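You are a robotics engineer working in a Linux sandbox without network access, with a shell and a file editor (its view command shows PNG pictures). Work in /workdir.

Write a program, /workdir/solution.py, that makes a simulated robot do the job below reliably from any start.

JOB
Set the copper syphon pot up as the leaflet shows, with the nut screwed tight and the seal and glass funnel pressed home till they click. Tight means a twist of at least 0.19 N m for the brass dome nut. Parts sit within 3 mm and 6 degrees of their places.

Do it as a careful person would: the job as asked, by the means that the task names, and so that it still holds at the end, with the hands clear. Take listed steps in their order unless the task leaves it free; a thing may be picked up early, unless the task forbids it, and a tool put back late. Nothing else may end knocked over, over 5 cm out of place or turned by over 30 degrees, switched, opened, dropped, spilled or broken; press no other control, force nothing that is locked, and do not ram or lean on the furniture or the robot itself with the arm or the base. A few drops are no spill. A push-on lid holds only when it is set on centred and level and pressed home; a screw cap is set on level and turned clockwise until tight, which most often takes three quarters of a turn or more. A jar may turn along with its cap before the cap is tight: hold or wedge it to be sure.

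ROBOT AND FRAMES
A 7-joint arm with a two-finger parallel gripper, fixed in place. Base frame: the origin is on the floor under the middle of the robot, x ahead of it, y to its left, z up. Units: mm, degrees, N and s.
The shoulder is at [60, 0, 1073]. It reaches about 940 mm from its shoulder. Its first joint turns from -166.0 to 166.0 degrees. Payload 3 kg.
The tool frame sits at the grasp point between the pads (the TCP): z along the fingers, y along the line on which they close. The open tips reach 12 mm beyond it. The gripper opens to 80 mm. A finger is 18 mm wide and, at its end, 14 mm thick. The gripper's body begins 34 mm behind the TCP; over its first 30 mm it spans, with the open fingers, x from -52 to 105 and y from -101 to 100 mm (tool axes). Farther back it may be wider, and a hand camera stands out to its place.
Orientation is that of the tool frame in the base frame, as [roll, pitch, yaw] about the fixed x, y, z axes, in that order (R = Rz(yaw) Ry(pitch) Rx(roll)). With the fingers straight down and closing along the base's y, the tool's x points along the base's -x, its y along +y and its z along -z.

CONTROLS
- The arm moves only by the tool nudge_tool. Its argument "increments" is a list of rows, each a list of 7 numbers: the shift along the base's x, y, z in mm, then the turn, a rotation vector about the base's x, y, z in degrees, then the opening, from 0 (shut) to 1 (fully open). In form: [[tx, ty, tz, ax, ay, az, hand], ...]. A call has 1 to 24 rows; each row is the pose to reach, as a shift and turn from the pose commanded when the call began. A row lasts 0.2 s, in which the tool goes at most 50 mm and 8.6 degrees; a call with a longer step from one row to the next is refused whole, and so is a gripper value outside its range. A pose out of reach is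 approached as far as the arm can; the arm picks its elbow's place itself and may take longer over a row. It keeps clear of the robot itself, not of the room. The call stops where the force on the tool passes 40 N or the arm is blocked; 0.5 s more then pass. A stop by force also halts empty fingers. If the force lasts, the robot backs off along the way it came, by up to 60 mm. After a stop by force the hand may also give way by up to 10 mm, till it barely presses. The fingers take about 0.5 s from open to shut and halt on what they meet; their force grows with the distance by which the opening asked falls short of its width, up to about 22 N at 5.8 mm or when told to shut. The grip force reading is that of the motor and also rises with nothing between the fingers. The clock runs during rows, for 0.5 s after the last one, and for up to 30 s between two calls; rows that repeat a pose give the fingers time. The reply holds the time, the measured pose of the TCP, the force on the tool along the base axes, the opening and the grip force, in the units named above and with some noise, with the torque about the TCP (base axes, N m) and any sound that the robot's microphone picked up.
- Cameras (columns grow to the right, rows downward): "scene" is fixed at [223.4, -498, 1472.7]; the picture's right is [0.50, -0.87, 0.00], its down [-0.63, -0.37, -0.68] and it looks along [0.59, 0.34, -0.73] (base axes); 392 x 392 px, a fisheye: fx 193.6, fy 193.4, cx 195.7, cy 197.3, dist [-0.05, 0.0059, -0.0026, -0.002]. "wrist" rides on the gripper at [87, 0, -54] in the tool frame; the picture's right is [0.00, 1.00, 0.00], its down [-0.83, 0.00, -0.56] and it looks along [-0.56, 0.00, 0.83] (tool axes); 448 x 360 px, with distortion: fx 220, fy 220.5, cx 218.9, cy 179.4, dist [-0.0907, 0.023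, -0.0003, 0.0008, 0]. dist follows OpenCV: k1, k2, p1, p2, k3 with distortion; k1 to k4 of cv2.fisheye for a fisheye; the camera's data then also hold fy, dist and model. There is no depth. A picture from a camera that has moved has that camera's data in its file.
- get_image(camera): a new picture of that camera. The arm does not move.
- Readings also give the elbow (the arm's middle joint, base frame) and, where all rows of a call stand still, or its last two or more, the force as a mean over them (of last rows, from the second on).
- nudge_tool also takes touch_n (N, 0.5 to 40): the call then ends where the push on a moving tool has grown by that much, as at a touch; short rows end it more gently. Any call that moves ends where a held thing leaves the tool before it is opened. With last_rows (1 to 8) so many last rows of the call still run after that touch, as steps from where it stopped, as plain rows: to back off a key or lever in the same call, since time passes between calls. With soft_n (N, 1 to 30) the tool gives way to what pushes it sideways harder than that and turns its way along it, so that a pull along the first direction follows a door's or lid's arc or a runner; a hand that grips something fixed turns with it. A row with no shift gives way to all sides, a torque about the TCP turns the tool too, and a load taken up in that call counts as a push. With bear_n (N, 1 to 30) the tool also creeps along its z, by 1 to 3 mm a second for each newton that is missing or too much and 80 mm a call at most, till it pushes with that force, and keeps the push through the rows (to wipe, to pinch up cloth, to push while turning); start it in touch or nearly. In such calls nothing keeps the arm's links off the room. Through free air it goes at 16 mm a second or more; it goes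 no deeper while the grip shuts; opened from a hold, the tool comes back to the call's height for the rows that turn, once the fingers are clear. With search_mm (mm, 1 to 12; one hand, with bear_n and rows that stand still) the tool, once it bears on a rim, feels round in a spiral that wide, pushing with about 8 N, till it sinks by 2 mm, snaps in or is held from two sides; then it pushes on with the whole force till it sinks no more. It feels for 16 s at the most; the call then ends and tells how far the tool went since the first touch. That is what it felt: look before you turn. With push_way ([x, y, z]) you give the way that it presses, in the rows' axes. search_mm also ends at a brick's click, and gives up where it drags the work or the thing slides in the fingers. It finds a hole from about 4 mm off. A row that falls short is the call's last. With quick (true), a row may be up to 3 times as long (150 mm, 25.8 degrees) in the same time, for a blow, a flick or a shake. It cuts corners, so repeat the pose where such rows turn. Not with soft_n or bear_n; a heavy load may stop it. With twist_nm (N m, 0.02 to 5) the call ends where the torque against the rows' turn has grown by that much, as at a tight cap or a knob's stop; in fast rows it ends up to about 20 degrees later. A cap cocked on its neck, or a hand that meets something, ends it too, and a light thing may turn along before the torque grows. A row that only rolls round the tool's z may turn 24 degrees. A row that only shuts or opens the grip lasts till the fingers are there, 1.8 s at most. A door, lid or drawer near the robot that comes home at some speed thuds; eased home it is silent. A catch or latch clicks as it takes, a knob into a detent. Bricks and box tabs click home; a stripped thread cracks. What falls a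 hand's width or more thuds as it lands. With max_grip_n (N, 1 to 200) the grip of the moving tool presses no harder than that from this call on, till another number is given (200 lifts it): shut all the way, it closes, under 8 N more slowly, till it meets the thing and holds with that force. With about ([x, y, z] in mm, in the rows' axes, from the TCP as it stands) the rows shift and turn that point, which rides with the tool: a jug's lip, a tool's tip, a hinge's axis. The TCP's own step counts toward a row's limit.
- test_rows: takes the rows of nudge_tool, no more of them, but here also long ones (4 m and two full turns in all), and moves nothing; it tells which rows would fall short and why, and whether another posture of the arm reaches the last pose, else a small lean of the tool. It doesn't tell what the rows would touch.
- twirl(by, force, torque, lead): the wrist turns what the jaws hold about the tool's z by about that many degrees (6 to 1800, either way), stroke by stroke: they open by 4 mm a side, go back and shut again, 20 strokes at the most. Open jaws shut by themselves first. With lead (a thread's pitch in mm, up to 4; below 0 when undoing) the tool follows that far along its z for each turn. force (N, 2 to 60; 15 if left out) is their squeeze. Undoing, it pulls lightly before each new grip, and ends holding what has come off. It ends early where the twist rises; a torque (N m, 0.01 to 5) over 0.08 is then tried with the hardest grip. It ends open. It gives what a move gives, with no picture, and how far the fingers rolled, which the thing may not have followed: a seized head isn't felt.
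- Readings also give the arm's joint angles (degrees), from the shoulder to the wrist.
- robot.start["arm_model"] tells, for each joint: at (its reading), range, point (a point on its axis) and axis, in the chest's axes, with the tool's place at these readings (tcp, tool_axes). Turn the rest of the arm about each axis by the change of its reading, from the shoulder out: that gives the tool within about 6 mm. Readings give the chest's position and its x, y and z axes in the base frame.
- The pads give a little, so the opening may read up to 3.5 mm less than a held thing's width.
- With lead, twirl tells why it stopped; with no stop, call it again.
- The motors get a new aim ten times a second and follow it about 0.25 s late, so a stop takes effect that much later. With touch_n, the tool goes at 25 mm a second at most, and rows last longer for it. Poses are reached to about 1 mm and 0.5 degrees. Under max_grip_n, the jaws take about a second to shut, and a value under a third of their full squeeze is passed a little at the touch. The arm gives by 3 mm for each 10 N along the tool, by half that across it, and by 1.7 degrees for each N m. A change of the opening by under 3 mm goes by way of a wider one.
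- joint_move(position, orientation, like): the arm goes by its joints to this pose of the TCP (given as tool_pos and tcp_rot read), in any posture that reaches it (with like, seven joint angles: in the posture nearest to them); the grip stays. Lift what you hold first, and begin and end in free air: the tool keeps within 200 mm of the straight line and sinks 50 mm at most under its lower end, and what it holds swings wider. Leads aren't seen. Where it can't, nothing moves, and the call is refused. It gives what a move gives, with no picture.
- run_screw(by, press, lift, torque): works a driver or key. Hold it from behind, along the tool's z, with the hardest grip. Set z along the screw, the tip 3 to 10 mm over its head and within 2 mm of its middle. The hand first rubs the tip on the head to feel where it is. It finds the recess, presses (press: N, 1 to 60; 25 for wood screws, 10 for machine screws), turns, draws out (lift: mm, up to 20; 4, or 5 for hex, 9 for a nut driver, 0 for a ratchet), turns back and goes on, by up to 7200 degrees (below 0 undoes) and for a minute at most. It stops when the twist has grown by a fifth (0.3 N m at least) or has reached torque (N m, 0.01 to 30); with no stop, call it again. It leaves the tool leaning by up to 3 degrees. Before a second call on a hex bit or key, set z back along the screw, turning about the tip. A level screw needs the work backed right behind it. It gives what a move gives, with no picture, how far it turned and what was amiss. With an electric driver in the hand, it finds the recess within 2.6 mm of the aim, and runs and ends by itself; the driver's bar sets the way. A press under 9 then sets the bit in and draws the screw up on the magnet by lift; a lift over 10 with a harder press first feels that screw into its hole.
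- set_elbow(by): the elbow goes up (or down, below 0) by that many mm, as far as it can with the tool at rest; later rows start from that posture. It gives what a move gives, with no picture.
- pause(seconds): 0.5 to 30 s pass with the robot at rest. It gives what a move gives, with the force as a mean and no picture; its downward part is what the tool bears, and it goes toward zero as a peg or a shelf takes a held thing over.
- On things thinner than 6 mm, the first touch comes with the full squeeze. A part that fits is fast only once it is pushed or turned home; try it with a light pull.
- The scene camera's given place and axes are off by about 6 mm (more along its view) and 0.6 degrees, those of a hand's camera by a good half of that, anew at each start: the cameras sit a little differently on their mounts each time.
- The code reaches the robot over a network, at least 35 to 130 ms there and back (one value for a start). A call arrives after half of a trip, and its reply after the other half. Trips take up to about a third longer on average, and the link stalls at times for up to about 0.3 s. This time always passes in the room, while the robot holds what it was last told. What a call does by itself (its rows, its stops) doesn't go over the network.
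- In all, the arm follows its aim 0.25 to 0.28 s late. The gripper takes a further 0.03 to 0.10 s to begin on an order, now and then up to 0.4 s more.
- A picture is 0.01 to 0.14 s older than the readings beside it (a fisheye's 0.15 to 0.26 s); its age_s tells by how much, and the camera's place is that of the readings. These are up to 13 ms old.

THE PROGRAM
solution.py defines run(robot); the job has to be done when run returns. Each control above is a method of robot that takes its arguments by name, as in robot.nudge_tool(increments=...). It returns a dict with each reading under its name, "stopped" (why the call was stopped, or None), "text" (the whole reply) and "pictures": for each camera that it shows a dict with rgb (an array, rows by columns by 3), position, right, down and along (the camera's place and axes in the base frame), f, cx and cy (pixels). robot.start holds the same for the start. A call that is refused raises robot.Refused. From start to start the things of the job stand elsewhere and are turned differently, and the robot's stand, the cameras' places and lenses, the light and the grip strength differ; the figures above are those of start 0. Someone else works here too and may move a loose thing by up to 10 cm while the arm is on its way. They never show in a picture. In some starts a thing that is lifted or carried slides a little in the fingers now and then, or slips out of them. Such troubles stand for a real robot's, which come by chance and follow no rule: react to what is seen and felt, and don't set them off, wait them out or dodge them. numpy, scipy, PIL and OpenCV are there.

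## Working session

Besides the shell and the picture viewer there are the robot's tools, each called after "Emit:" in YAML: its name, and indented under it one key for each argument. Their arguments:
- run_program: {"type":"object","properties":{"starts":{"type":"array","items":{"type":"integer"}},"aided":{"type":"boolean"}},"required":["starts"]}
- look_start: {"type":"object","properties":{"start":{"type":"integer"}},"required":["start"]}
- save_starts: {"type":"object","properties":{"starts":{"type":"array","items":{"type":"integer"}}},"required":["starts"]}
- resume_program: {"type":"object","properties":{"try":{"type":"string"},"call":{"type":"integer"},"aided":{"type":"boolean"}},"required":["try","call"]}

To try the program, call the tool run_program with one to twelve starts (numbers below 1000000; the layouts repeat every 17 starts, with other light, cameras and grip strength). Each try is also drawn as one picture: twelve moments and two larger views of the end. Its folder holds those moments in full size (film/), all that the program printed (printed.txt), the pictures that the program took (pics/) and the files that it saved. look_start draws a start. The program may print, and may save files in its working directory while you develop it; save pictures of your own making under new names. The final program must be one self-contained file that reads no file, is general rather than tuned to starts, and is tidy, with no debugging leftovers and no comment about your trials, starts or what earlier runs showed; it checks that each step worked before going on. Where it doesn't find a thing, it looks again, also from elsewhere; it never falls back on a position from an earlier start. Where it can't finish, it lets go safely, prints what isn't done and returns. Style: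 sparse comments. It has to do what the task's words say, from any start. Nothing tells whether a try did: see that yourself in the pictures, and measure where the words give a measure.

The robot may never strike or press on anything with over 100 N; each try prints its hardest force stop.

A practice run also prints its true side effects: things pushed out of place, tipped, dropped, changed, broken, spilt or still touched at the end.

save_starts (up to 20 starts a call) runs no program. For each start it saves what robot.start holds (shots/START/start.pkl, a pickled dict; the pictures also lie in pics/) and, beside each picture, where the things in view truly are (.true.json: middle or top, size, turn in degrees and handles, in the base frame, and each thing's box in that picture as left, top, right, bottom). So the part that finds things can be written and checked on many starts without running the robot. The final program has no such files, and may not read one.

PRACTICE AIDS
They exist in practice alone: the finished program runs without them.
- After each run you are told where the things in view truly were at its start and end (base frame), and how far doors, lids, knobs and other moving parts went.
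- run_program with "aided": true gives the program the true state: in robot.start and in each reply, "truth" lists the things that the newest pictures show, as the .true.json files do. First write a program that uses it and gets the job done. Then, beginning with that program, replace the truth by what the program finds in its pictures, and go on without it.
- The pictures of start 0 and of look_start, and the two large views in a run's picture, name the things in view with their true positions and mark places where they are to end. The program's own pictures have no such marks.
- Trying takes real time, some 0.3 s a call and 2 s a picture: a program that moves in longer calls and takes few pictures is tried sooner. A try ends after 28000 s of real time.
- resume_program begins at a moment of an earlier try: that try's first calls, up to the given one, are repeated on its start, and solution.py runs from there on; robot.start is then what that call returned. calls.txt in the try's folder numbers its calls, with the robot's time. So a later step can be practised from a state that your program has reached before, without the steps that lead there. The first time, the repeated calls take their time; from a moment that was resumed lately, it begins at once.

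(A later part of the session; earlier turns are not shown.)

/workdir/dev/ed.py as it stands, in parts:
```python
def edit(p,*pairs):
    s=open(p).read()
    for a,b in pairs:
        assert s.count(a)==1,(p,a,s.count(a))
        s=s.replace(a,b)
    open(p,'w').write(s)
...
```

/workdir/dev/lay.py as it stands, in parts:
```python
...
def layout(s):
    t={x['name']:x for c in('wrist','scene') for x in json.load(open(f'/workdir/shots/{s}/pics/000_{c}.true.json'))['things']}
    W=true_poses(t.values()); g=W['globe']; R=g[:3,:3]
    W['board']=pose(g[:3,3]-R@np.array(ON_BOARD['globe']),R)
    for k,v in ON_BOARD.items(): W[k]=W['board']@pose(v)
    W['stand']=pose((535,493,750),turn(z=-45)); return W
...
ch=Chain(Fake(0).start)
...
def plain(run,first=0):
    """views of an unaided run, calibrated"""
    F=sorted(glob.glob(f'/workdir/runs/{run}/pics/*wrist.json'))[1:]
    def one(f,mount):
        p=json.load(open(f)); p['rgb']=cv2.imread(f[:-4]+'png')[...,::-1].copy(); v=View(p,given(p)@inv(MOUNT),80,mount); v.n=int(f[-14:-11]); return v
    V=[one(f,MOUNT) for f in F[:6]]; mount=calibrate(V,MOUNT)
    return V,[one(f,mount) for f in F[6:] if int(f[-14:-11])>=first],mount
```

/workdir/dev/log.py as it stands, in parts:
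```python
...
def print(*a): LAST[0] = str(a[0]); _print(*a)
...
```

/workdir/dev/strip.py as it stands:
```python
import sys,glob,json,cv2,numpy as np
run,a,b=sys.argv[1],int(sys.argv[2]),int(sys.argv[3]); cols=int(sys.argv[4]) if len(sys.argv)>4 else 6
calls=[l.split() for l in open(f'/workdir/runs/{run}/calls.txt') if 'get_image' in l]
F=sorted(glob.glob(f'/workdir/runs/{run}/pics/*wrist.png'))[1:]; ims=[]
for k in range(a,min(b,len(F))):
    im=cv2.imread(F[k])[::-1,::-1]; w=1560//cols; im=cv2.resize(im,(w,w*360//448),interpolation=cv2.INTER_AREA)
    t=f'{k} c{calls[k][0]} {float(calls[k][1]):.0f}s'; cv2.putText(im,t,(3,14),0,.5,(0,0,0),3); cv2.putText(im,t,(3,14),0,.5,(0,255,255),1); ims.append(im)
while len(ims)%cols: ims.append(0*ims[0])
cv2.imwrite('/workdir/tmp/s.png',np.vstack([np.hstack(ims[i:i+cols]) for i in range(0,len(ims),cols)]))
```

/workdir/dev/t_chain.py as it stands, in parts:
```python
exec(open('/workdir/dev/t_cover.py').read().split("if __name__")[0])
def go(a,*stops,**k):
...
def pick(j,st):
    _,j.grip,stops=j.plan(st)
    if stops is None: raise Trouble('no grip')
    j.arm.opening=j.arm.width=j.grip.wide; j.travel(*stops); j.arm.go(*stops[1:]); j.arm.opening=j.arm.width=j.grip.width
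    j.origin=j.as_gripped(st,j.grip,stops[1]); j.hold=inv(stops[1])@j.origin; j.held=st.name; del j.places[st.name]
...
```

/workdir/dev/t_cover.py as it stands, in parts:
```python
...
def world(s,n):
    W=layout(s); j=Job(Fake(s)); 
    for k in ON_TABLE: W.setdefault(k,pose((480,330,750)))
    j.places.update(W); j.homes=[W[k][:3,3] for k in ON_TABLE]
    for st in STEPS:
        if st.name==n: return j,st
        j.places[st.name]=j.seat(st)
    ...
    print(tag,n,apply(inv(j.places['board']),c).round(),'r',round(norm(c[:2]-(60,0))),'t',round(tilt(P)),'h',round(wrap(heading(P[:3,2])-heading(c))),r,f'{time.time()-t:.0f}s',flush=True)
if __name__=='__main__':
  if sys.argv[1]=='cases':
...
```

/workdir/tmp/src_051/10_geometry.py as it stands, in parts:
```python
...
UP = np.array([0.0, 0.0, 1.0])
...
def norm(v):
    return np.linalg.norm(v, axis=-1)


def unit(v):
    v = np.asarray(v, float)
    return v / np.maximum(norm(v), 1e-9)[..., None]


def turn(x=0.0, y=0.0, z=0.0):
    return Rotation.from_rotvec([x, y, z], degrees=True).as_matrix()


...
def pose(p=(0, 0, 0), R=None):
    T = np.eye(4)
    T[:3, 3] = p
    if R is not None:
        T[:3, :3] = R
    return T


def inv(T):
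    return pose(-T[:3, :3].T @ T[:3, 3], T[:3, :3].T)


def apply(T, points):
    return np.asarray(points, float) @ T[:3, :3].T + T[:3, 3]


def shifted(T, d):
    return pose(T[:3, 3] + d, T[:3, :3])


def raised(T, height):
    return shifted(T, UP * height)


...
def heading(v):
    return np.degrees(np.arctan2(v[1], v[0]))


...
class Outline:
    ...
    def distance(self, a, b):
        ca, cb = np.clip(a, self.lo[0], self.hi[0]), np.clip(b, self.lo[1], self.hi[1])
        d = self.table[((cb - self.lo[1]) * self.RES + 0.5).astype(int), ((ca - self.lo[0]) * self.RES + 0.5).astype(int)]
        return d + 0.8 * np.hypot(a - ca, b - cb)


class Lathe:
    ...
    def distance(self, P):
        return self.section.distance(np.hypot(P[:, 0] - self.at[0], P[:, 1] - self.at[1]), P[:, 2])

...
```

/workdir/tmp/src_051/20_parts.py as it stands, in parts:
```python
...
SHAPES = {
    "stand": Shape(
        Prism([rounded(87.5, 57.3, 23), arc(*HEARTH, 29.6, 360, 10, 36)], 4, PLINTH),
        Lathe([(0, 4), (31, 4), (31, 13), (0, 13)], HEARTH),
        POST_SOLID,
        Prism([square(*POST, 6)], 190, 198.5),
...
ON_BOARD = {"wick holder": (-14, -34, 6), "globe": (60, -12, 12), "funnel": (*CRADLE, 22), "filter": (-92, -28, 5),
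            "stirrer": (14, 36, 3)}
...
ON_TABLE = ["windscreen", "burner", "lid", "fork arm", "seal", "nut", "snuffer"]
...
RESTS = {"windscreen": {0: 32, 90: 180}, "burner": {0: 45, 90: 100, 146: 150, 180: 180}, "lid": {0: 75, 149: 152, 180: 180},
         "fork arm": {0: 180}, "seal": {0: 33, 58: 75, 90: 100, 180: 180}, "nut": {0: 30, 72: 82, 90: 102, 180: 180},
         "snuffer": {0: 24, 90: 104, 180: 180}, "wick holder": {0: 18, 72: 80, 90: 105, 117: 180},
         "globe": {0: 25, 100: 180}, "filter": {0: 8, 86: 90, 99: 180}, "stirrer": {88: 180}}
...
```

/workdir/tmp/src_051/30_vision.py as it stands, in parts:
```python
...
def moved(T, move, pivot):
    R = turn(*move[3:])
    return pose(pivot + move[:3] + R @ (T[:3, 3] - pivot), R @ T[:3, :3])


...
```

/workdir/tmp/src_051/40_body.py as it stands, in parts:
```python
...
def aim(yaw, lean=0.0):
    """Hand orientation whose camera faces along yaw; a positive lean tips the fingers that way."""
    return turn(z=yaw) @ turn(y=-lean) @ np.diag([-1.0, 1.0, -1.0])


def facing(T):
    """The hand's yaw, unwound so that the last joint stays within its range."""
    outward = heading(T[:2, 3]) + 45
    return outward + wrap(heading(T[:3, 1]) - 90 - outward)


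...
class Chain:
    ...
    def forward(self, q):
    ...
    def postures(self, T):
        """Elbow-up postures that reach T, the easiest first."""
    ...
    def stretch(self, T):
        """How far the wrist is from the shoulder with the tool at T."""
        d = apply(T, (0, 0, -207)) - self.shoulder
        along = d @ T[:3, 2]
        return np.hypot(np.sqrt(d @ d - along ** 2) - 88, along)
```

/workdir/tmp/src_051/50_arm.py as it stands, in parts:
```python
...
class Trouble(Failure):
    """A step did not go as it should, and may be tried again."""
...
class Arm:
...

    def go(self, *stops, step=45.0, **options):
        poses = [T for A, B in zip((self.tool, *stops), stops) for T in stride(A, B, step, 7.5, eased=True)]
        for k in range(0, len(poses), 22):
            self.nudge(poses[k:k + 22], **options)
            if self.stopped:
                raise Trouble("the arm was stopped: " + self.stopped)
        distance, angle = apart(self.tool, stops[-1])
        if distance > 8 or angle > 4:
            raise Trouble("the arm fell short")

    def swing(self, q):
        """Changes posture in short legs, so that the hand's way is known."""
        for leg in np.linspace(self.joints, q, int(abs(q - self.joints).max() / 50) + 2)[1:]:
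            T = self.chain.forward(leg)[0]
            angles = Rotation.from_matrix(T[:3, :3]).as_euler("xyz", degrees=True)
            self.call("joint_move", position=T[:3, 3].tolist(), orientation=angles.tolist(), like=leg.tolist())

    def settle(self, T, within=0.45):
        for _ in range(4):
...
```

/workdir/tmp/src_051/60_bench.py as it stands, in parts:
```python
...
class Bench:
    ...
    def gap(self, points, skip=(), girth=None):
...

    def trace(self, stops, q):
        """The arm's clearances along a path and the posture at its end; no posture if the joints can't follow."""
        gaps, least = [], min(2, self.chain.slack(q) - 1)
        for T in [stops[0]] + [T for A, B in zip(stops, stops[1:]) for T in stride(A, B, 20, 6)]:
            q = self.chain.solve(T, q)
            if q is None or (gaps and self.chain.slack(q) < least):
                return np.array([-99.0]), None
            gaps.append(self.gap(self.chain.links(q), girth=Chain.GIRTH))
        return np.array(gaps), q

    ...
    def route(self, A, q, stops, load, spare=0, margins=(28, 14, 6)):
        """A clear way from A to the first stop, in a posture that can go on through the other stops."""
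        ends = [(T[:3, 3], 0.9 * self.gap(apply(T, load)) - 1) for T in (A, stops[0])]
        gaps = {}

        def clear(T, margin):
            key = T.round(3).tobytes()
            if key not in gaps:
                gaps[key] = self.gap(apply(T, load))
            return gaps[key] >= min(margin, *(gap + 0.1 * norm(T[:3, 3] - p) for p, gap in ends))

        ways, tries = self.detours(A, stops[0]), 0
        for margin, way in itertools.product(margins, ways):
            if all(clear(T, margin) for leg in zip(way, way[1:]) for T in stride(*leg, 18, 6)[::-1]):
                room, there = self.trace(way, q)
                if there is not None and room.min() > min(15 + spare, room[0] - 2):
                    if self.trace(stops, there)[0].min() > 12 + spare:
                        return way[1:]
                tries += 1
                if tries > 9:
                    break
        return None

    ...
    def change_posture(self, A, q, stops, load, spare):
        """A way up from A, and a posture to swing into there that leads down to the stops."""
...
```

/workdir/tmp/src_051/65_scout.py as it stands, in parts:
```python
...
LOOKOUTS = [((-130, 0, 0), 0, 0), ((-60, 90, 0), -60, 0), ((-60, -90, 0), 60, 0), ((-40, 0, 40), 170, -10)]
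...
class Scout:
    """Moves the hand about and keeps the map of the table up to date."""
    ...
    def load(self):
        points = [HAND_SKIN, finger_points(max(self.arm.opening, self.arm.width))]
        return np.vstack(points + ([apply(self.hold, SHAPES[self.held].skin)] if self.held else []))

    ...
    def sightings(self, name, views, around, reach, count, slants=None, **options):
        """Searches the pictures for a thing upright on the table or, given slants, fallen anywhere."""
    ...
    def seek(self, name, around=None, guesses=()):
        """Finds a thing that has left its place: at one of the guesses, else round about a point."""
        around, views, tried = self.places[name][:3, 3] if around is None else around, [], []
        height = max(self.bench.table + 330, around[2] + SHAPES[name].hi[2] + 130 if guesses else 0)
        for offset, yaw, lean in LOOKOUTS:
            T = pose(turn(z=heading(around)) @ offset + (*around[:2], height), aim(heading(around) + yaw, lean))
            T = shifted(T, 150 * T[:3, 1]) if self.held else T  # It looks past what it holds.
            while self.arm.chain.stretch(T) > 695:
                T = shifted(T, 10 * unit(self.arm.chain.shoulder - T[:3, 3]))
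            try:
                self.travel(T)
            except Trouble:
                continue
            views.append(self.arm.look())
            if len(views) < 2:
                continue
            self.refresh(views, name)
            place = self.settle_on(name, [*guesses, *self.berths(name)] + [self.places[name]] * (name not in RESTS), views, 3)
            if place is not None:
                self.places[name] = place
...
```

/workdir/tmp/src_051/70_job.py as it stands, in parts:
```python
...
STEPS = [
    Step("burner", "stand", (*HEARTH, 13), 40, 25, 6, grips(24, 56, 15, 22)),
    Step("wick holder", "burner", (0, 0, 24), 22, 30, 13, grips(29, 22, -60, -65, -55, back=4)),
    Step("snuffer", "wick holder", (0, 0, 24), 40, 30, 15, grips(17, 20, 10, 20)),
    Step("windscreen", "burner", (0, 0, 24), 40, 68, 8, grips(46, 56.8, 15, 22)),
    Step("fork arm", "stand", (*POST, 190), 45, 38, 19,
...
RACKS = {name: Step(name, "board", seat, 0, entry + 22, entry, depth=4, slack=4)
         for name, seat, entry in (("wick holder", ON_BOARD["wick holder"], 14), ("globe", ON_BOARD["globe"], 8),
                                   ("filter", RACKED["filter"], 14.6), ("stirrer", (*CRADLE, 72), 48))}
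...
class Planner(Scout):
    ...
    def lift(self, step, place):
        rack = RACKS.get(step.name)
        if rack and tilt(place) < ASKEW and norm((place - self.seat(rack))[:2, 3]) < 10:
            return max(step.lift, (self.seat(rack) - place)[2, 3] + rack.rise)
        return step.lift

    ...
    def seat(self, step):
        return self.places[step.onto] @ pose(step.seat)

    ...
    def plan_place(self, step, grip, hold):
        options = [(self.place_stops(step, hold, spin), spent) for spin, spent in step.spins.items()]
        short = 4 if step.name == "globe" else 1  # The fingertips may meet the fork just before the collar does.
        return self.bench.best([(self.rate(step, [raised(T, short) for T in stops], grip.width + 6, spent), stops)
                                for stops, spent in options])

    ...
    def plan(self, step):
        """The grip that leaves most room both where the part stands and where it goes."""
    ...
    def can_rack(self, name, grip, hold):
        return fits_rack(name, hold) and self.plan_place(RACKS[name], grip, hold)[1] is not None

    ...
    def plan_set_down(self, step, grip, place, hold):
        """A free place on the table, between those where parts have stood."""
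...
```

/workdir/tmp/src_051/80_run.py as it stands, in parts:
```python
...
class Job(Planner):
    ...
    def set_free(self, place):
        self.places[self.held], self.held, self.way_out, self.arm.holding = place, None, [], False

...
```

```bash
cd /workdir; N=3 E=4 python3 dev/sum.py 052; awk '/== nut place/{p=1} /== globe pick/{p=0} p' runs/052_start1017/log.txt | grep -v -E "shot|roll -3|follow" | cut -c1-200 | head -40; python3 - <<'E'
import pickle
C=pickle.load(open('/workdir/runs/052_start1017/calls.pkl','rb'))
for c in C:
    if c[0]=='twirl': print(c[3]['text'][:520].replace('\n',' | ')); print()
E
```

```text
052_start1016 real 912. grip 33.20 nut .13 .07 .13 .19 .29 d71 search | The syphon pot is set up.
052_start1017 real 1179 grip 22.90 nut .17 .06 .08 .10 .12 .19 .11 .06 -.04 -.01 .17 .06 .01 .08 .13 .18 .15 .04 .02 .02 .21 d63 search for glo | The syphon pot is set up.
052_start1020 real 906. grip 26.40 nut .23 d61 search sti | The syphon pot is set up.
052_start1022 real 1001 grip 44.50 nut .32 d59 search | The syphon pot is set up.
  fork arm pic s24 [150] {} [313.6 564.6 809.1] F [-0.4 0.0 0.1] w 0.00 stopped in row 6: the held thing left the tool; the commanded pose is
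  fork arm REG s24 [150] == fork arm REGROUP fork arm: it slipped out of the fingers t 257.80
  fork arm REG s28 [163] see fork arm NONE q
[183] == nut place  t 335.70
[186] hold err [0.7, 0.5, -0.3] tilt 0.4/1 [-0.1, -0.0, 14.8] q 0.73 0.73 0.12 0.12 0.74 0.74 0.12 0.12
[189]    nudge_tool {'touch_n': 3} [488.9, 539.4, 971.5] F [0.4, -1.1, 0.3] w 24.80 stopped in row 7: the force on the tool changed by as much as was aske  
[189] depth 7.70 off [-0.1, 0.6]
[189] depth after 7.70
[190]    nudge_tool {'bear_n': 5} [488.9, 539.4, 971.4] F [-0.83, -1.58, 4.07] w 24.80   
[191]    nudge_tool {'bear_n': 6} [489.0, 539.0, 971.0] F [-0.9, -0.6, 4.7] w 24.80   
[191] roll -85.40 moment 0.03 grip 22.70 q7 94.50 [489.0, 539.0, 971.0]
[194] nut yaw before -163.00
[195]    twirl {'by': 1000, 'force': 20, 'torque': 0.22, 'lead': 1.25} [488.7, 538.8, 969.1] F [-0.01, 0.15, -0.07] w 39.40   1000.00
[196]    twirl {'by': 1000, 'force': 20, 'torque': 0.22, 'lead': 1.25} [488.7, 539.7, 966.1] F [-0.22, -0.27, -0.18] w 40.10   990.00
[201]    twirl {'by': 1000, 'force': 20, 'torque': 0.22, 'lead': 1.25} [488.9, 539.1, 965.7] F [-0.15, 0.07, 0.15] w 39.00   420.00
[202]    twirl {'by': 1000, 'force': 20, 'torque': 0.22, 'lead': 1.25} [489.1, 539.1, 965.6] F [-0.09, -0.04, 0.2] w 38.80   650.00
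[207] clasp [488.9, 539.3, 964.0] [0.0, 0.1, 0.1] nutyaw -95.00 -45.00
[208] roll -100.00 moment -0.01 grip 0.10 q7 72.40 [489.5, 539.8, 964.2]
[214] clasp [488.9, 539.1, 963.6] [1.1, -0.3, 1.0] nutyaw -96.00 -45.00
[215] roll -100.00 moment 0.02 grip 0.10 q7 70.60 [489.7, 538.5, 963.5]
[220] clasp [489.0, 539.4, 964.3] [-0.1, -0.2, 0.0] nutyaw -97.00 -46.00
[221] roll -100.00 moment 0.01 grip 0.10 q7 70.40 [489.2, 539.2, 964.0]
[226] clasp [488.8, 540.1, 964.1] [0.1, 0.5, 0.2] nutyaw -97.00 -46.00
[241] clasp [488.7, 539.8, 964.2] [0.0, 0.1, -0.1] nutyaw -97.00 -46.00
[242] roll -100.00 moment -0.04 grip 0.10 q7 66.50 [489.2, 539.4, 964.5]
[250] clasp [488.9, 540.0, 963.4] [-2.2, -1.7, 0.0] nutyaw -98.00 -46.00
[251] roll -100.00 moment 0.00 grip 0.10 q7 69.80 [489.2, 539.8, 964.2]
[256] clasp [489.0, 540.3, 964.0] [-0.7, -0.2, 0.3] nutyaw -98.00 -46.00
[257] roll -100.00 moment 0.02 grip 0.00 q7 70.00 [488.6, 540.0, 964.1]
[264] clasp [488.5, 539.2, 962.9] [-0.5, -0.0, 0.1] nutyaw -98.00 -46.00
[282] clasp [488.5, 540.4, 963.9] [0.1, 0.0, 0.2] nutyaw -98.00 -46.00
[283] roll -100.00 moment 0.03 grip 0.10 q7 66.60 [488.5, 541.3, 963.8]
[289] clasp [488.6, 539.9, 963.6] [0.0, 0.1, 0.1] nutyaw -99.00 -46.00
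[290] roll -100.00 moment 0.03 grip 0.10 q7 70.00 [489.1, 540.0, 963.6]
[298] clasp [488.7, 539.7, 964.2] [0.8, 0.6, -0.1] nutyaw -99.00 -46.00
[299] roll -100.00 moment 0.01 grip 0.10 q7 70.50 [488.6, 540.9, 963.2]
[304] clasp [488.7, 540.1, 964.2] [-0.2, 0.1, -0.0] nutyaw -99.00 -46.00
[305] release 0.30
[309] see nut err [-0.1, -0.3, -0.0] tilt 0.0/0 q 0.65 0.64 0.21 0.67
[309] placed err [-0.1, -0.3, -0.0] tilt 0.0/0 off seat [0.7, 0.7, 0.0] q  err [-0.1, 0.2, 0.4] tilt 0.0/0 yaw -48.3/-49.0 nutyaw -100.00
time_s: 422.1 | tool_pos: [488.7, 538.8, 969.1] | tcp_rot: [-179.7, 0.9, -142.9] | wrist_force: [-0.5, 0.0, 0.1] | mean force: [-0.01, 0.15, -0.07] | moment: [0.01, 0.0, -0.02] | width: 39.4 | grip_force: 0.0 | joint angles: [38.8, 30.5, 15.4, 92.0, -9.7, 57.9, 20.2] | elbow: [224.6, 161.6, 1305.0] | chest position: [0.1, -0.1, 1073.1] | chest axes: [[1.0, 0.0, 0.0], [0.0, 1.0, 0.0], [0.0, 0.0, 1.0]] | fingers rolled: 1000.0 | strokes: 7

time_s: 482.8 | tool_pos: [488.7, 539.7, 966.1] | tcp_rot: [179.2, 1.2, 126.9] | wrist_force: [-0.8, 0.5, -0.7] | mean force: [-0.22, -0.27, -0.18] | moment: [0.04, -0.02, -0.05] | width: 40.1 | grip_force: 0.0 | joint angles: [51.1, 30.1, 0.8, 91.8, -2.1, 57.6, 106.1] | elbow: [202.2, 179.5, 1303.1] | chest position: [0.1, -0.1, 1073.1] | chest axes: [[1.0, 0.0, 0.0], [0.0, 1.0, 0.0], [0.0, 0.0, 1.0]] | fingers rolled: 990.0 | strokes: 7

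time_s: 546.9 | tool_pos: [488.9, 539.1, 965.7] | tcp_rot: [-179.1, 0.5, -120.3] | wrist_force: [0.5, 1.2, 1.3] | mean force: [-0.15, 0.07, 0.15] | moment: [0.02, 0.01, 0.0] | width: 39.0 | grip_force: 0.1 | joint angles: [36.0, 31.4, 19.0, 91.8, -12.5, 58.3, -0.8] | elbow: [234.5, 155.0, 1303.4] | chest position: [0.1, -0.1, 1073.1] | chest axes: [[1.0, 0.0, 0.0], [0.0, 1.0, 0.0], [0.0, 0.0, 1.0]] | fingers rolled: 420.0 | strokes: 7

time_s: 609.7 | tool_pos: [489.1, 539.1, 965.6] | tcp_rot: [179.8, 0.3, 116.4] | wrist_force: [-0.5, 0.0, -0.6] | mean force: [-0.09, -0.04, 0.2] | moment: [0.02, 0.0, 0.0] | width: 38.8 | grip_force: 0.0 | joint angles: [52.0, 30.4, -0.6, 91.3, -0.1, 58.3, 115.2] | elbow: [203.9, 182.8, 1304.6] | chest position: [0.1, -0.1, 1073.1] | chest axes: [[1.0, 0.0, 0.0], [0.0, 1.0, 0.0], [0.0, 0.0, 1.0]] | fingers rolled: 650.0 | strokes: 8
```

```bash
cd /workdir && python3 -c "
import cv2,numpy as np
a=[cv2.imread('runs/051_start1017/film/'+f) for f in ('10_1453s.png','08_1059s.png')]; print(a[0].shape)
h=a[0].shape[0]; cv2.imwrite('tmp/s.png',np.hstack([cv2.resize(x,None,fx=780/h,fy=780/h,interpolation=cv2.INTER_CUBIC) for x in a[:1]]))"
cat > tmp/a.py <<'E'
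exec(open('/workdir/dev/t_cover.py').read().split("if __name__")[0])
V0,V,mount=plain('051_start1017',first=590)
for v in V[:8]: print(v.n,v.tool[:3,3].round(),round(facing(v.tool)),v.tool[:3,2].round(2))
j,st=world(1017%17,'stirrer'); j.arm.mount=mount
vs=[v for v in V if v.n in (623,626)]
r=j.sightings('stirrer',vs,vs[0].tool[:3,3],60,2,RESTS['stirrer']); j.places['stirrer']=r[0][1]; print(r[0][0],r[0][1][:3,3],heading(r[0][1][:3,2]))
_,g,stops=j.plan(st); print(g.lean,g.point,g.back,g.yaws,stops[1][:3,3],facing(stops[1]))
j.grip=g; j.origin=j.places.pop('stirrer'); j.hold=inv(stops[1])@j.origin; j.held='stirrer'; j.arm.opening=j.arm.width=10
for q in list(j.bench.postures(stops,3))[:3]:
    q=j.bench.trace(stops,q)[1]; s2=j.plan_place(RACKS['stirrer'],g,j.hold)[1]
    way,high=j.bench.change_posture(stops[-1],q,s2,j.load(),7); up=j.bench.trace([stops[-1],*way],q)[1]
    for leg in np.linspace(up,high,int(abs(high-up).max()/50)+2): T=ch.forward(leg)[0]; print(leg.round(),T[:3,3].round(),T[:3,2].round(2),round(j.bench.gap(apply(T,j.load()))))
    print()
E
python3 tmp/a.py
```

```text
(400, 640, 3)
591 [441. 657. 893.] 60 [-0.  0. -1.]
596 [439. 658. 894.] -40 [ 0. -0. -1.]
600 [ 438.  407. 1079.] 42 [ 0. -0. -1.]
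603 [ 431.  520. 1081.] -17 [ 0.  0. -1.]
606 [ 351.  614. 1080.] 60 [ 0. -0. -1.]
609 [ 302.  701. 1081.] 1 [ 0.  0. -1.]
612 [343. 633. 875.] 60 [-0.  0. -1.]
615 [342. 632. 875.] 160 [ 0.01  0.   -1.  ]
0.44027867704345064 [395.42 580.09 757.36] 135.9117067831448Traceback (most recent call last):
  File "/workdir/tmp/a.py", line 7, in <module>
    _,g,stops=j.plan(st); print(g.lean,g.point,g.back,g.yaws,stops[1][:3,3],facing(stops[1]))
                                ^^^^^^
AttributeError: 'NoneType' object has no attribute 'lean'
```

View /workdir/tmp/s.png

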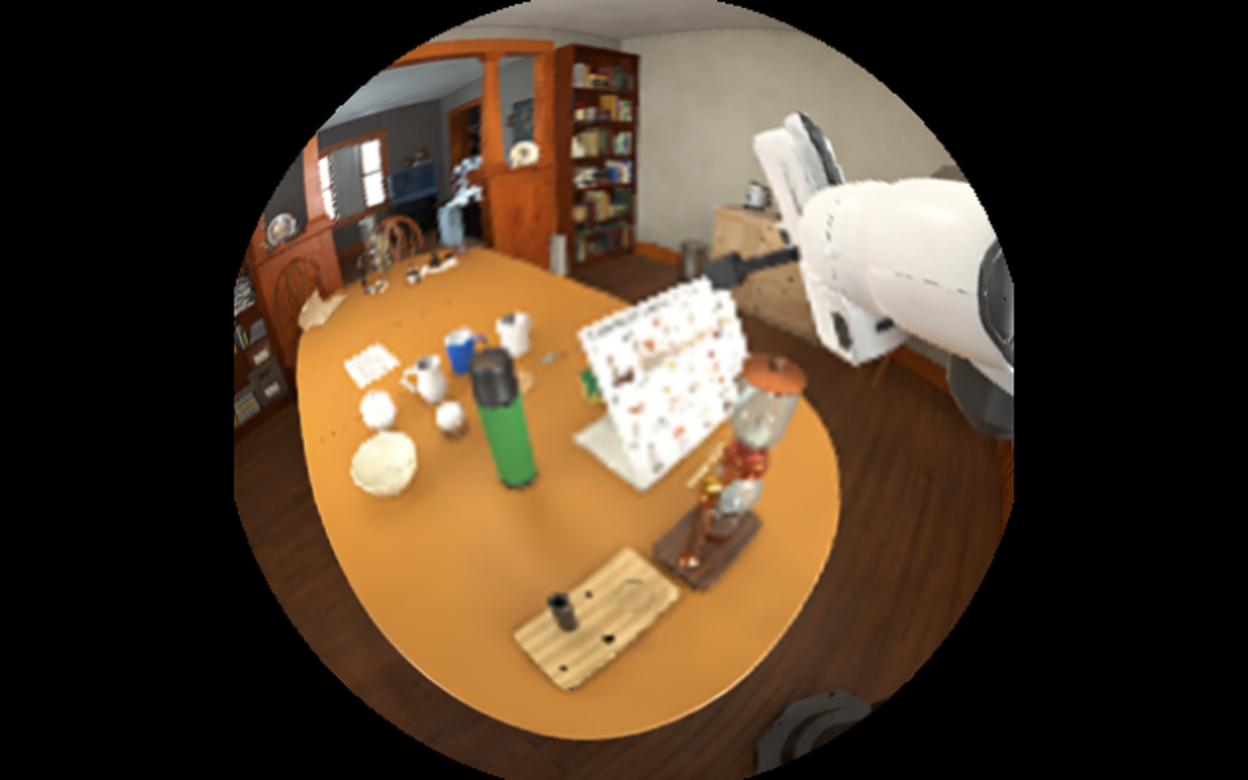

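```bash
cd /workdir && cat > tmp/a.py <<'E'
import pickle,glob,collections,numpy as np
for f in sorted(glob.glob('/workdir/runs/0[345]*/calls.pkl')):
    C=pickle.load(open(f,'rb'))
    for i,c in enumerate(C):
        s=c[3].get('stopped') or ''
        F=np.linalg.norm(c[3].get('wrist_force',[0]))
        if (s and 'changed by as much' not in s and 'left the tool' not in s and 'twist' not in s and 'torque' not in s) or F>20: print(f[14:-10],i,c[0],c[1],round(F),s[:110])
E
python3 tmp/a.py | tail -20; sed -n '176,197p;528,603p;656,716p' runs/051_start1017/calls.txt | awk '{printf "%s%.1f ", ($4=="nudge_tool"?"":$4=="get_image"?"["$1"]":substr($4,1,1)), $2-p; p=$2}'
```

```text
049_start128 51 nudge_tool burner place 2 stopped in row 8: it sank and bears again, or is held from two sides; the commanded pose is now the measured o
049_start128 691 nudge_tool stirrer rack 1 stopped in row 8: it sank and bears again, or is held from two sides; the commanded pose is now the measured o
049_start129 165 nudge_tool fork arm place 1 stopped in row 8: it sank and bears again, or is held from two sides; the commanded pose is now the measured o
049_start130 45 nudge_tool burner place 2 stopped in row 8: it sank and bears again, or is held from two sides; the commanded pose is now the measured o
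049_start131 44 nudge_tool burner place 2 stopped in row 8: it sank and bears again, or is held from two sides; the commanded pose is now the measured o
049_start131 112 nudge_tool snuffer place 1 stopped in row 8: it sank and bears again, or is held from two sides; the commanded pose is now the measured o
049_start132 45 nudge_tool burner place 1 stopped in row 8: it sank and bears again, or is held from two sides; the commanded pose is now the measured o
049_start133 159 nudge_tool fork arm place 3 stopped in row 8: it sank and bears again, or is held from two sides; the commanded pose is now the measured o
049_start142 45 nudge_tool burner place 1 stopped in row 8: it sank and bears again, or is held from two sides; the commanded pose is now the measured o
049_start142 165 nudge_tool fork arm place 1 stopped in row 8: it sank and bears again, or is held from two sides; the commanded pose is now the measured o
050_start128 48 nudge_tool burner place 1 stopped in row 8: it sank and bears again, or is held from two sides; the commanded pose is now the measured o
050_start131 43 nudge_tool burner place 1 stopped in row 8: it sank and bears again, or is held from two sides; the commanded pose is now the measured o
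050_start131 290 nudge_tool globe place 1 stopped in row 8: it sank and bears again, or is held from two sides; the commanded pose is now the measured o
050_start134 149 nudge_tool fork arm place 0 stopped in row 8: it sank and bears again, or is held from two sides; the commanded pose is now the measured o
050_start143 184 nudge_tool fork arm place 2 stopped in row 8: it sank and bears again, or is held from two sides; the commanded pose is now the measured o
050_start143 582 nudge_tool stirrer place 1 stopped in row 8: it sank and bears again, or is held from two sides; the commanded pose is now the measured o
050_start144 167 nudge_tool fork arm place 1 stopped in row 8: it sank and bears again, or is held from two sides; the commanded pose is now the measured o
050_start145 84 nudge_tool burner place 2 stopped in row 8: it sank and bears again, or is held from two sides; the commanded pose is now the measured o
052_start1017 339 nudge_tool globe place 2 stopped in row 8: it sank and bears again, or is held from two sides; the commanded pose is now the measured o
052_start1020 407 nudge_tool stirrer place 0 stopped in row 8: it sank and bears again, or is held from two sides; the commanded pose is now the measured o
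320.9 2.2 1.3 1.2 t68.1 t59.8 1.0 1.1 1.0 t60.5 1.2 1.1 1.0 t72.2 1.0 1.1 1.0 1.0 2.1 p1.4 [196]0.2 1.1 537.8 1.4 2.7 p1.4 [532]0.2 3.1 p1.4 [535]0.2 3.7 p1.4 [538]0.2 3.3 p1.4 [541]0.1 9.6 p1.4 [544]0.2 5.7 1.2 p1.4 [548]0.1 16.5 1.2 p1.5 [552]0.1 3.2 p1.4 [555]0.2 4.0 p1.5 [558]0.1 3.1 p1.5 [561]0.1 6.6 p1.4 [564]0.1 5.2 p1.4 [567]0.2 10.9 4.4 p1.5 [571]0.1 13.1 p1.5 [574]0.1 5.4 0.8 p1.5 [578]0.1 10.6 4.4 p1.4 [582]0.2 11.3 p1.4 [585]0.1 6.0 5.0 1.3 p1.4 [590]0.2 18.1 5.1 p1.4 [594]0.2 1.2 1.0 1.0 1.1 2.8 1.1 1.0 1.4 p1.5 [656]119.0 3.3 p1.5 [659]0.1 3.3 p1.4 [662]0.1 3.7 p1.5 [665]0.1 14.8 j2.0 j2.1 j2.2 3.3 p1.4 [672]0.2 1.7 p1.5 [675]0.1 10.2 p1.5 [678]0.1 3.1 p1.5 [681]0.1 3.2 p1.5 [684]0.3 4.1 5.2 2.2 p1.4 [689]0.2 8.1 p1.5 [692]0.1 1.9 p1.5 [695]0.1 12.7 p1.4 [698]0.2 3.1 p1.4 [701]0.1 3.3 p1.4 [704]0.2 3.9 5.2 2.2 p1.5 [709]0.1 7.8 p1.5 [712]0.1 1.8 p1.4 [715]0.2 7.3 
```

```bash
cd /workdir && sed -i "s/'twist' not in s and/'twist' not in s and 'it sank' not in s and/" tmp/a.py && python3 tmp/a.py | cut -c1-150 | tail -12; cat > tmp/b.py <<'E'
exec(open('/workdir/dev/t_cover.py').read().split("if __name__")[0])
V0,V,mount=plain('051_start1017'); V=V0+V
j,st=world(1017%17,'stirrer'); j.arm.mount=mount; del j.places['stirrer']
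for k in list(range(85,105))+list(range(108,123)):
    v=V[k]; print(k,v.n,v.tool[:3,3].round(),round(facing(v.tool)),v.tool[:3,2].round(2),round(j.bench.gap(apply(v.tool,j.load()))))
E
python3 tmp/b.py
```

```text
043_start2 39 nudge_tool fork arm place 25 stopped in row 12: the force on the tool changed by as much as was asked; the commanded pose now lies on th
043_start2 40 pause fork arm place 26 
043_start2 221 nudge_tool funnel pick 25 
043_start6 196 nudge_tool funnel pick 20 
043_start6 207 nudge_tool funnel pick 23 
043_start93 218 nudge_tool funnel pick 24 
85 591 [441. 657. 893.] 60 [-0.  0. -1.] 19
86 596 [439. 658. 894.] -40 [ 0. -0. -1.] 55
87 600 [ 438.  407. 1079.] 42 [ 0. -0. -1.] 47
88 603 [ 431.  520. 1081.] -17 [ 0.  0. -1.] 44
89 606 [ 351.  614. 1080.] 60 [ 0. -0. -1.] 60
90 609 [ 302.  701. 1081.] 1 [ 0.  0. -1.] 60
91 612 [343. 633. 875.] 60 [-0.  0. -1.] 46
92 615 [342. 632. 875.] 160 [ 0.01  0.   -1.  ] 24
93 620 [343. 631. 876.] -40 [-0. -0. -1.] 24
94 623 [323. 654. 876.] 60 [ 0. -0. -1.] 45
95 627 [323. 652. 875.] 160 [ 0. -0. -1.] 22
96 631 [323. 653. 876.] -40 [ 0.01 -0.   -1.  ] 19
97 634 [500. 618. 867.] -40 [ 0.26 -0.22 -0.94] 22
98 640 [ 530.  593. 1029.] 140 [-0.  0. -1.] 16
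99 644 [467. 615. 839.] -21 [ 0.04 -0.01 -1.  ] 13
100 654 [470. 613. 783.] -21 [ 0.04 -0.01 -1.  ] 1
101 674 [643. 260. 877.] 21 [ 0.  0. -1.] 60
102 677 [642. 258. 877.] -80 [-0.01  0.   -1.  ] 60
103 682 [641. 256. 818.] 200 [ 0.1   0.04 -0.99] 55
104 693 [645. 258. 764.] 200 [ 0.1   0.03 -0.99] 2
108 717 [ 487.  563. 1079.] -17 [ 0.01  0.   -1.  ] 31
109 724 [703. 438. 866.] 100 [-0.06  0.34 -0.94] 34
110 727 [689. 423. 904.] 80 [ 0.06  0.34 -0.94] 22
111 730 [ 439.  406. 1082.] 43 [-0. -0. -1.] 48
112 733 [ 430.  520. 1079.] -17 [ 0. -0. -1.] 44
113 737 [ 550.  443. 1081.] 39 [-0.  0. -1.] -6
114 742 [ 660.  417. 1082.] 99 [ 0.  0. -1.] 36
115 745 [706. 436. 865.] 100 [-0.06  0.33 -0.94] 36
116 748 [691. 423. 903.] 80 [ 0.06  0.34 -0.94] 23
117 751 [ 439.  406. 1079.] 43 [ 0. -0. -1.] 47
118 754 [ 429.  519. 1081.] -17 [ 0.  0. -1.] 45
119 757 [ 547.  438. 1081.] 39 [ 0. -0. -1.] -6
120 762 [ 657.  413. 1078.] 98 [ 0.  0. -1.] 35
121 765 [692. 436. 868.] 80 [ 0.06  0.34 -0.94] 13
122 768 [707. 435. 866.] 100 [-0.06  0.34 -0.94] 38
```

```bash
cd /workdir && python3 dev/strip.py 051_start1022 10 22 && cp tmp/s.png tmp/s2.png && python3 dev/strip.py 051_start1020 22 34 && python3 -c "
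import cv2,numpy as np
cv2.imwrite('tmp/s.png',np.vstack([cv2.imread('tmp/s2.png'),cv2.imread('tmp/s.png')]))"
```

```text
(no output)
```

View /workdir/tmp/s.png

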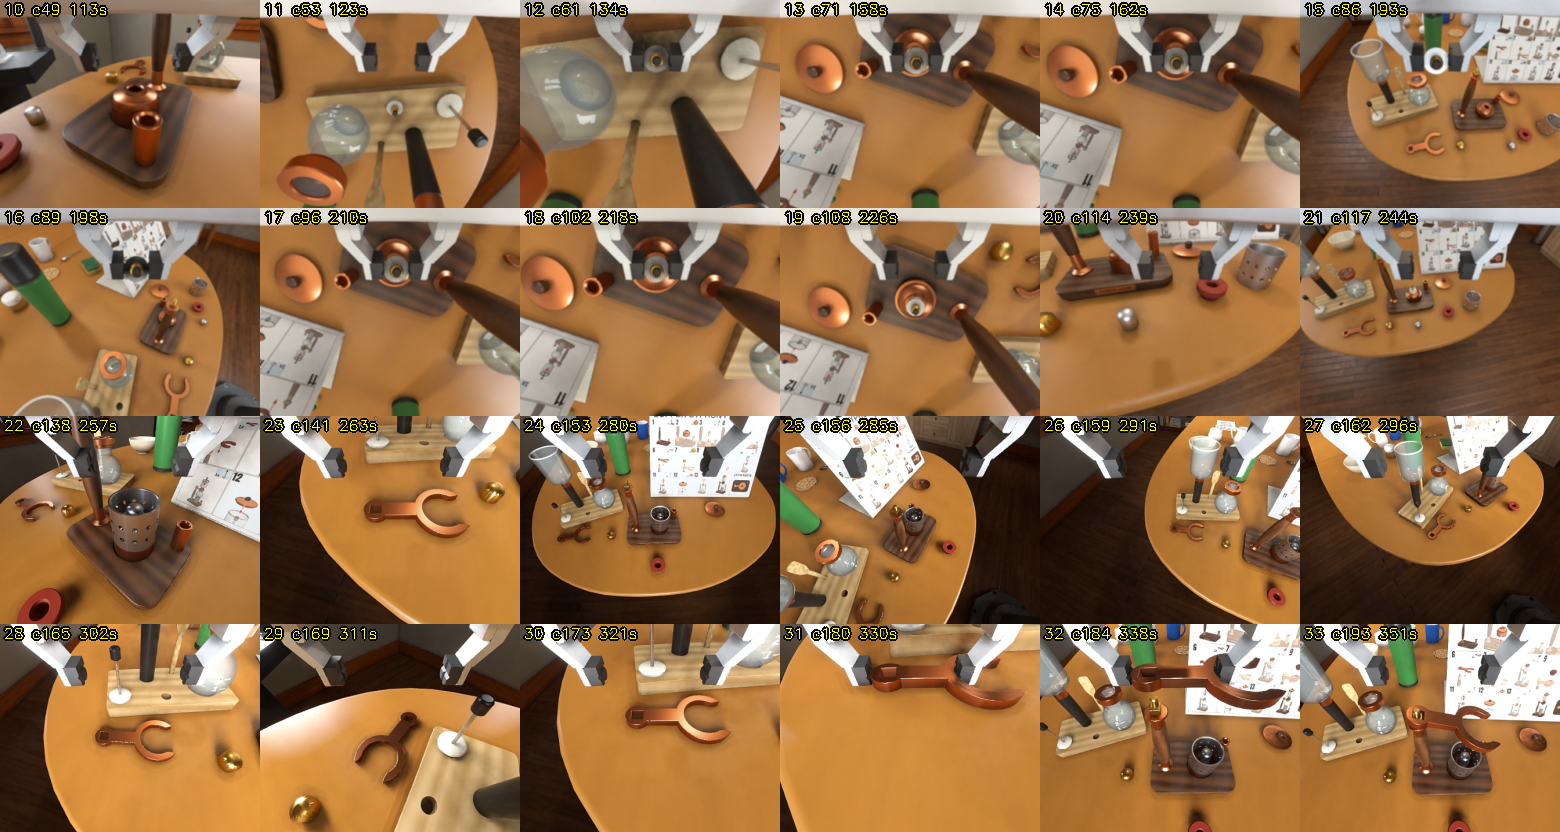

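```bash
cd /workdir && cat > /tmp/e.py <<'E'
exec(open('dev/ed.py').read())
edit('src/65_scout.py',
('''            T = shifted(T, 150 * T[:3, 1]) if self.held else T  # It looks past what it holds.
            while self.arm.chain.stretch(T) > 695:
                T = shifted(T, 10 * unit(self.arm.chain.shoulder - T[:3, 3]))
            try:
                self.travel(T)
''','''            T = shifted(T, 150 * T[:3, 1]) if self.held else T  # It looks past what it holds.
            try:
                self.travel(self.bench.in_the_clear(T, self.load()))
'''))
edit('src/60_bench.py',
('''    def trace(self, stops, q):''','''    def in_the_clear(self, T, load):
        """The pose, raised till it is clear of everything and drawn in till it is within reach."""
        for _ in range(40):
            tight, far = self.gap(apply(T, load)) < 30, self.chain.stretch(T) > 695
            if not (tight or far):
                return T
            T = shifted(T, 10 * (tight * UP + far * unit((self.chain.shoulder - T[:3, 3]) * [1, 1, 0])))
        raise Trouble("no clear place")

    def trace(self, stops, q):'''),
('''        gaps = {}

''','''        if ends[1][1] < 0:
            return None
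        gaps = {}

'''))
edit('src/50_arm.py',
('''like=leg.tolist())
''','''like=leg.tolist())
            self.check_free()
'''),
('''            if self.stopped:
                raise Trouble("the arm was stopped: " + self.stopped)
''','''            self.check_free()
'''),
('''    def go(self,''','''    def check_free(self):
        if self.stopped:
            raise Trouble("the arm was stopped: " + self.stopped)

    def go(self,'''))
E
python3 /tmp/e.py; cat > dev/last.py <<'E'
import sys,glob,cv2,numpy as np
ims=[]
for r in sorted(glob.glob(f'/workdir/runs/{sys.argv[1]}_*')):
    im=cv2.imread(sorted(glob.glob(r+'/pics/*wrist.png'),key=lambda f:int(f.split('/')[-1].split('_')[0]))[-1])[::-1,::-1][20:340,60:320].copy()
    cv2.putText(im,r[-4:],(3,14),0,.5,(0,0,0),3); cv2.putText(im,r[-4:],(3,14),0,.5,(0,255,255),1); ims.append(im)
while len(ims)%6: ims.append(0*ims[0])
cv2.imwrite('/workdir/tmp/s.png',np.vstack([np.hstack(ims[i:i+6]) for i in range(0,len(ims),6)]))
E
python3 dev/last.py 051
cat > dev/t_all.py <<'E'
"""kinematic dry run of the whole job: end gaps of every travel, with lookouts at each stage"""
exec(open('/workdir/dev/t_chain.py').read().split("n=sys.argv[1]")[0])
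_t=Scout.travel; G=[]
def travel(j,*stops): G.append(round(j.bench.gap(apply(stops[0],j.load())))); _t(j,*stops)
Scout.travel=travel
def looks(j):
    keep=j.arm.tool,j.arm.joints; a=j.places['stand'][:3,3]; n=0
    for offset,yaw,lean in LOOKOUTS:
        T=pose(turn(z=heading(a))@offset+(*a[:2],1080),aim(heading(a)+yaw,lean)); T=shifted(T,150*T[:3,1]) if j.held else T
        try: _t(j,j.bench.in_the_clear(T,j.load())); n+=1
        except Trouble: pass
    j.arm.tool,j.arm.joints=keep; return n
for s in map(int,sys.argv[1:]):
    j,_=world(s,'burner'); B[0]=j.bench; j.arm.go(raised(j.arm.tool,150)); out=[]
    for st in STEPS:
        G.clear()
        try:
            pick(j,st); back=round(j.bench.gap(apply(raised(j.origin@inv(j.hold),j.lift(st,j.origin)),j.load())))
            stops=j.plan_place(st,j.grip,j.hold)[1]; j.travel(*stops); n=looks(j); j.arm.go(*stops[1:]); j.set_free(j.seat(st)@st.droop); out.append(f'{st.name[:4]} {G} b{back} L{n}')
        except Trouble as e: out.append(f'{st.name} !! {e} {G}'); break
        if st.name=='nut': j.places['fork arm']=j.seat(STEPS[4])
    print(s,*out,flush=True)
E
timeout 200 python3 dev/t_all.py 3 9 > tmp/a.txt & timeout 200 python3 dev/t_all.py 14 0 > tmp/b.txt; wait; cat tmp/a.txt tmp/b.txt
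```

```text
3 burn [33, 19] b34 L4 wick [44, 15] b10 L4 snuf [38, 16] b37 L4 wind [32, 23] b40 L4 fork [36, 18] b36 L4 nut [21, 19] b25 L4 glob [30, 29] b18 L4 seal [44, 18] b40 L4 funn [27, 19] b16 L4 filt [38, 34] b30 L4 lid [41, 17] b40 L4 stir [31, 34] b23 L4
9 burn [35, 19] b39 L4 wick [26, 15] b12 L4 snuf [38, 16] b40 L4 wind [32, 24] b40 L4 fork [44, 18] b43 L4 nut [13, 19] b13 L4 glob [20, 30] b18 L4 seal [39, 18] b38 L4 funn [25, 19] b16 L4 filt [42, 34] b30 L4 lid [41, 17] b40 L4 stir [31, 34] b23 L4
14 burn [28, 19] b30 L4 wick [47, 15] b10 L4 snuf [38, 16] b30 L4 wind [32, 21] b40 L4 fork [43, 18] b43 L4 nut [38, 19] b34 L4 glob [20, 29] b18 L4 seal [40, 18] b40 L4 funn [27, 19] b16 L4 filt [37, 34] b30 L4 lid [41, 17] b40 L4 stir [31, 34] b23 L4
0 burn [30, 19] b32 L4 wick [41, 15] b9 L4 snuf [38, 16] b33 L4 wind [32, 25] b40 L4 fork [47, 18] b40 L4 nut [20, 19] b19 L4 glob [25, 30] b18 L4 seal [29, 18] b29 L4 funn [25, 19] b16 L4 filt [42, 34] b30 L4 lid [41, 17] b40 L4 stir [28, 34] b23 L4
```

View /workdir/tmp/s.png

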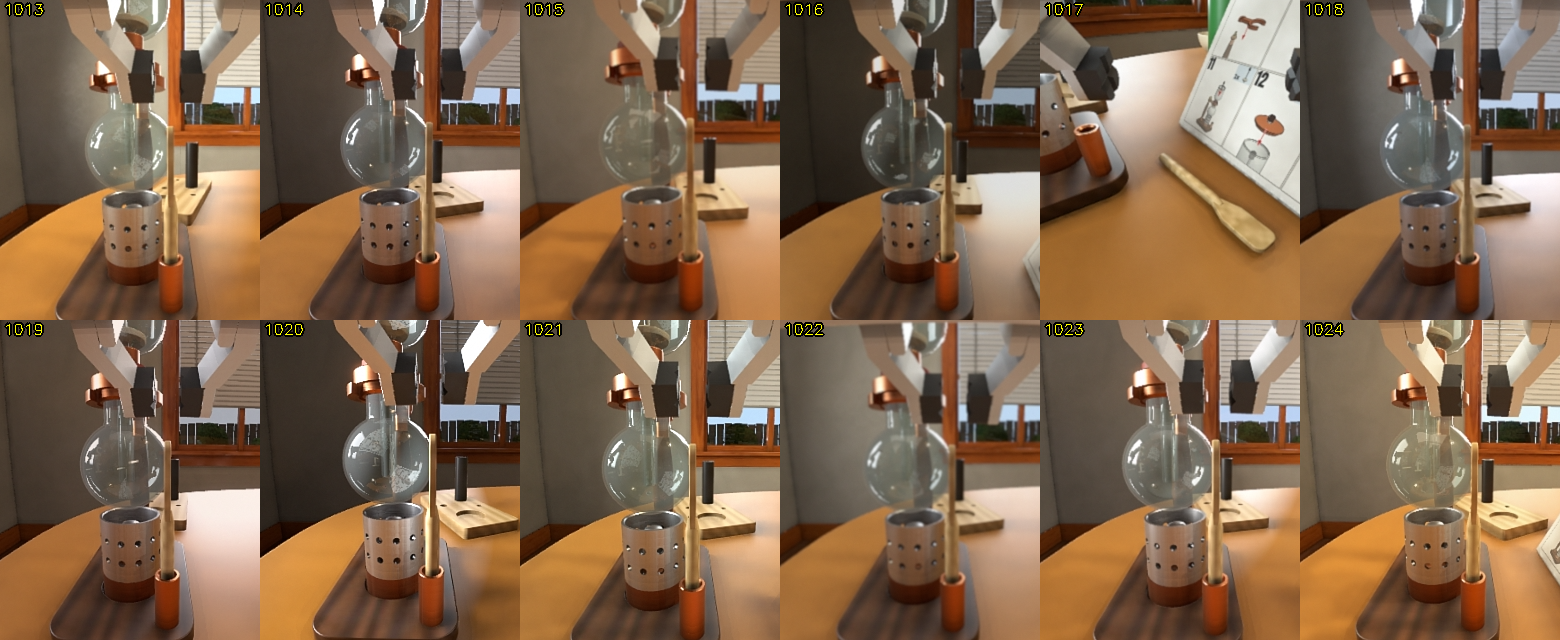

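```bash
cd /workdir && cat > dev/t_mix.py <<'E'
"""kinematic dry run of the whole job on mixed layouts"""
exec(open('/workdir/dev/t_chain.py').read().split("n=sys.argv[1]")[0])
LAY=[layout(s) for s in range(17)]
def flat(W,a,b):
    P=apply(W[a],SHAPES[a].skin); P[:,2]=756+(b in('lid','seal'))*(2.5 if b=='lid' else 8); return SHAPES[b].distance(apply(inv(W[b]),P)).min()
def mix(seed):
    rng=np.random.default_rng(seed)
    while True:
        W={'stand':LAY[0]['stand']}
        for n in ['board',*ON_TABLE]:
            for _ in range(30):
                T=LAY[rng.integers(17)].get(n)
                if T is None: continue
                W[n]=moved(T,np.r_[rng.normal(0,12,2),0,0,0,rng.normal(0,5)],apply(T,SHAPES[n].middle))
                if all(flat(W,n,b)>(8 if n=='board' else 14) for b in W if b!=n): break
            else: break
        else: break
    for k,v in ON_BOARD.items(): W[k]=W['board']@pose(v)
    return W
def setup(seed):
    j,_=world(seed%17,'burner'); j.places.update(mix(seed)); j.homes=[j.places[k][:3,3] for k in ON_TABLE]; B[0]=j.bench; j.arm.go(raised(j.arm.tool,150)); return j
def one(j,st,out):
    n=st.name
    for _ in range(4):
        pick(j,st)
        if j.grip in st.grips: break
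        rack=j.can_rack(n,j.grip,j.hold); out.append(n+(' rack' if rack else ' move'))
        stops=(j.plan_place(RACKS[n],j.grip,j.hold) if rack else j.plan_set_down(st,j.grip,j.origin,j.hold))[1]
        j.travel(*stops); j.arm.go(*stops[1:]); j.set_free(stops[1]@j.hold)
    else: raise Trouble('loop')
    stops=j.plan_place(st,j.grip,j.hold)[1]; j.travel(*stops); j.arm.go(*stops[1:]); j.set_free(j.seat(st)@st.droop)
    if n=='nut': j.places['fork arm']=j.seat(STEPS[4])
if __name__=='__main__':
  if sys.argv[1]=='gaps':
    for n in ['board',*ON_TABLE]: print(n,sorted(round(min(flat(W,n,b) for b in ['stand','board',*ON_TABLE] if b!=n and b in W)) for W in LAY if n in W))
  else:
    for seed in range(int(sys.argv[1]),int(sys.argv[2])):
        j=setup(seed); out=[]; t=time.time()
        for st in STEPS:
            try: one(j,st,out)
            except Trouble as e: out.append(f'{st.name} !! {e} held={j.held}'); break
        print(seed,*out,f'{time.time()-t:.0f}s',end=' | ',flush=True)
E
python3 dev/t_mix.py gaps; timeout 400 python3 dev/t_mix.py 0 100 > tmp/a.txt 2>&1 & timeout 400 python3 dev/t_mix.py 100 200 > tmp/b.txt 2>&1; wait; cat tmp/a.txt; echo; cat tmp/b.txt
```

```text
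board [19, 21, 24, 24, 25, 38, 42, 44, 45, 47, 48, 49, 55, 58, 59, 61, 62]
windscreen [25, 26, 37, 38, 43, 44, 48, 49, 49, 52, 54, 58, 58, 61, 62, 64, 76]
burner [17, 19, 20, 20, 21, 21, 23, 23, 24, 24, 25, 27, 28, 28, 32, 33, 36]
lid [21, 25, 25, 26, 31, 42, 43, 45, 46, 47, 49, 49, 56, 56, 60, 66, 68]
fork arm [20, 24, 29, 30, 31, 32, 40, 42, 43, 50, 52, 56, 58, 66, 69, 73, 75]
seal [21, 23, 25, 25, 27, 30, 32, 34, 36, 36, 38, 42, 44, 44, 53, 57, 63]
nut [21, 21, 23, 24, 29, 30, 31, 31, 33, 34, 35, 35, 37, 38, 40, 40, 48]
snuffer [21, 23, 24, 27, 27, 31, 32, 34, 35, 36, 38, 39, 40, 42, 45, 61, 72]
0 20s | 1 18s | 2 20s | 3 fork arm move 30s | 4 45s | 5 24s | 6 fork arm move 32s | 7 25s | 8 20s | 9 22s | 10 21s | 11 29s | 12 17s | 13 19s | 14 21s | 15 20s | 
100 21s | 101 19s | 102 21s | 103 24s | 104 20s | 105 19s | 106 23s | 107 29s | 108 26s | 109 26s | 110 23s | 111 24s | 112 23s | 113 19s | 114 23s | 115 18s | 116 21s | 
```

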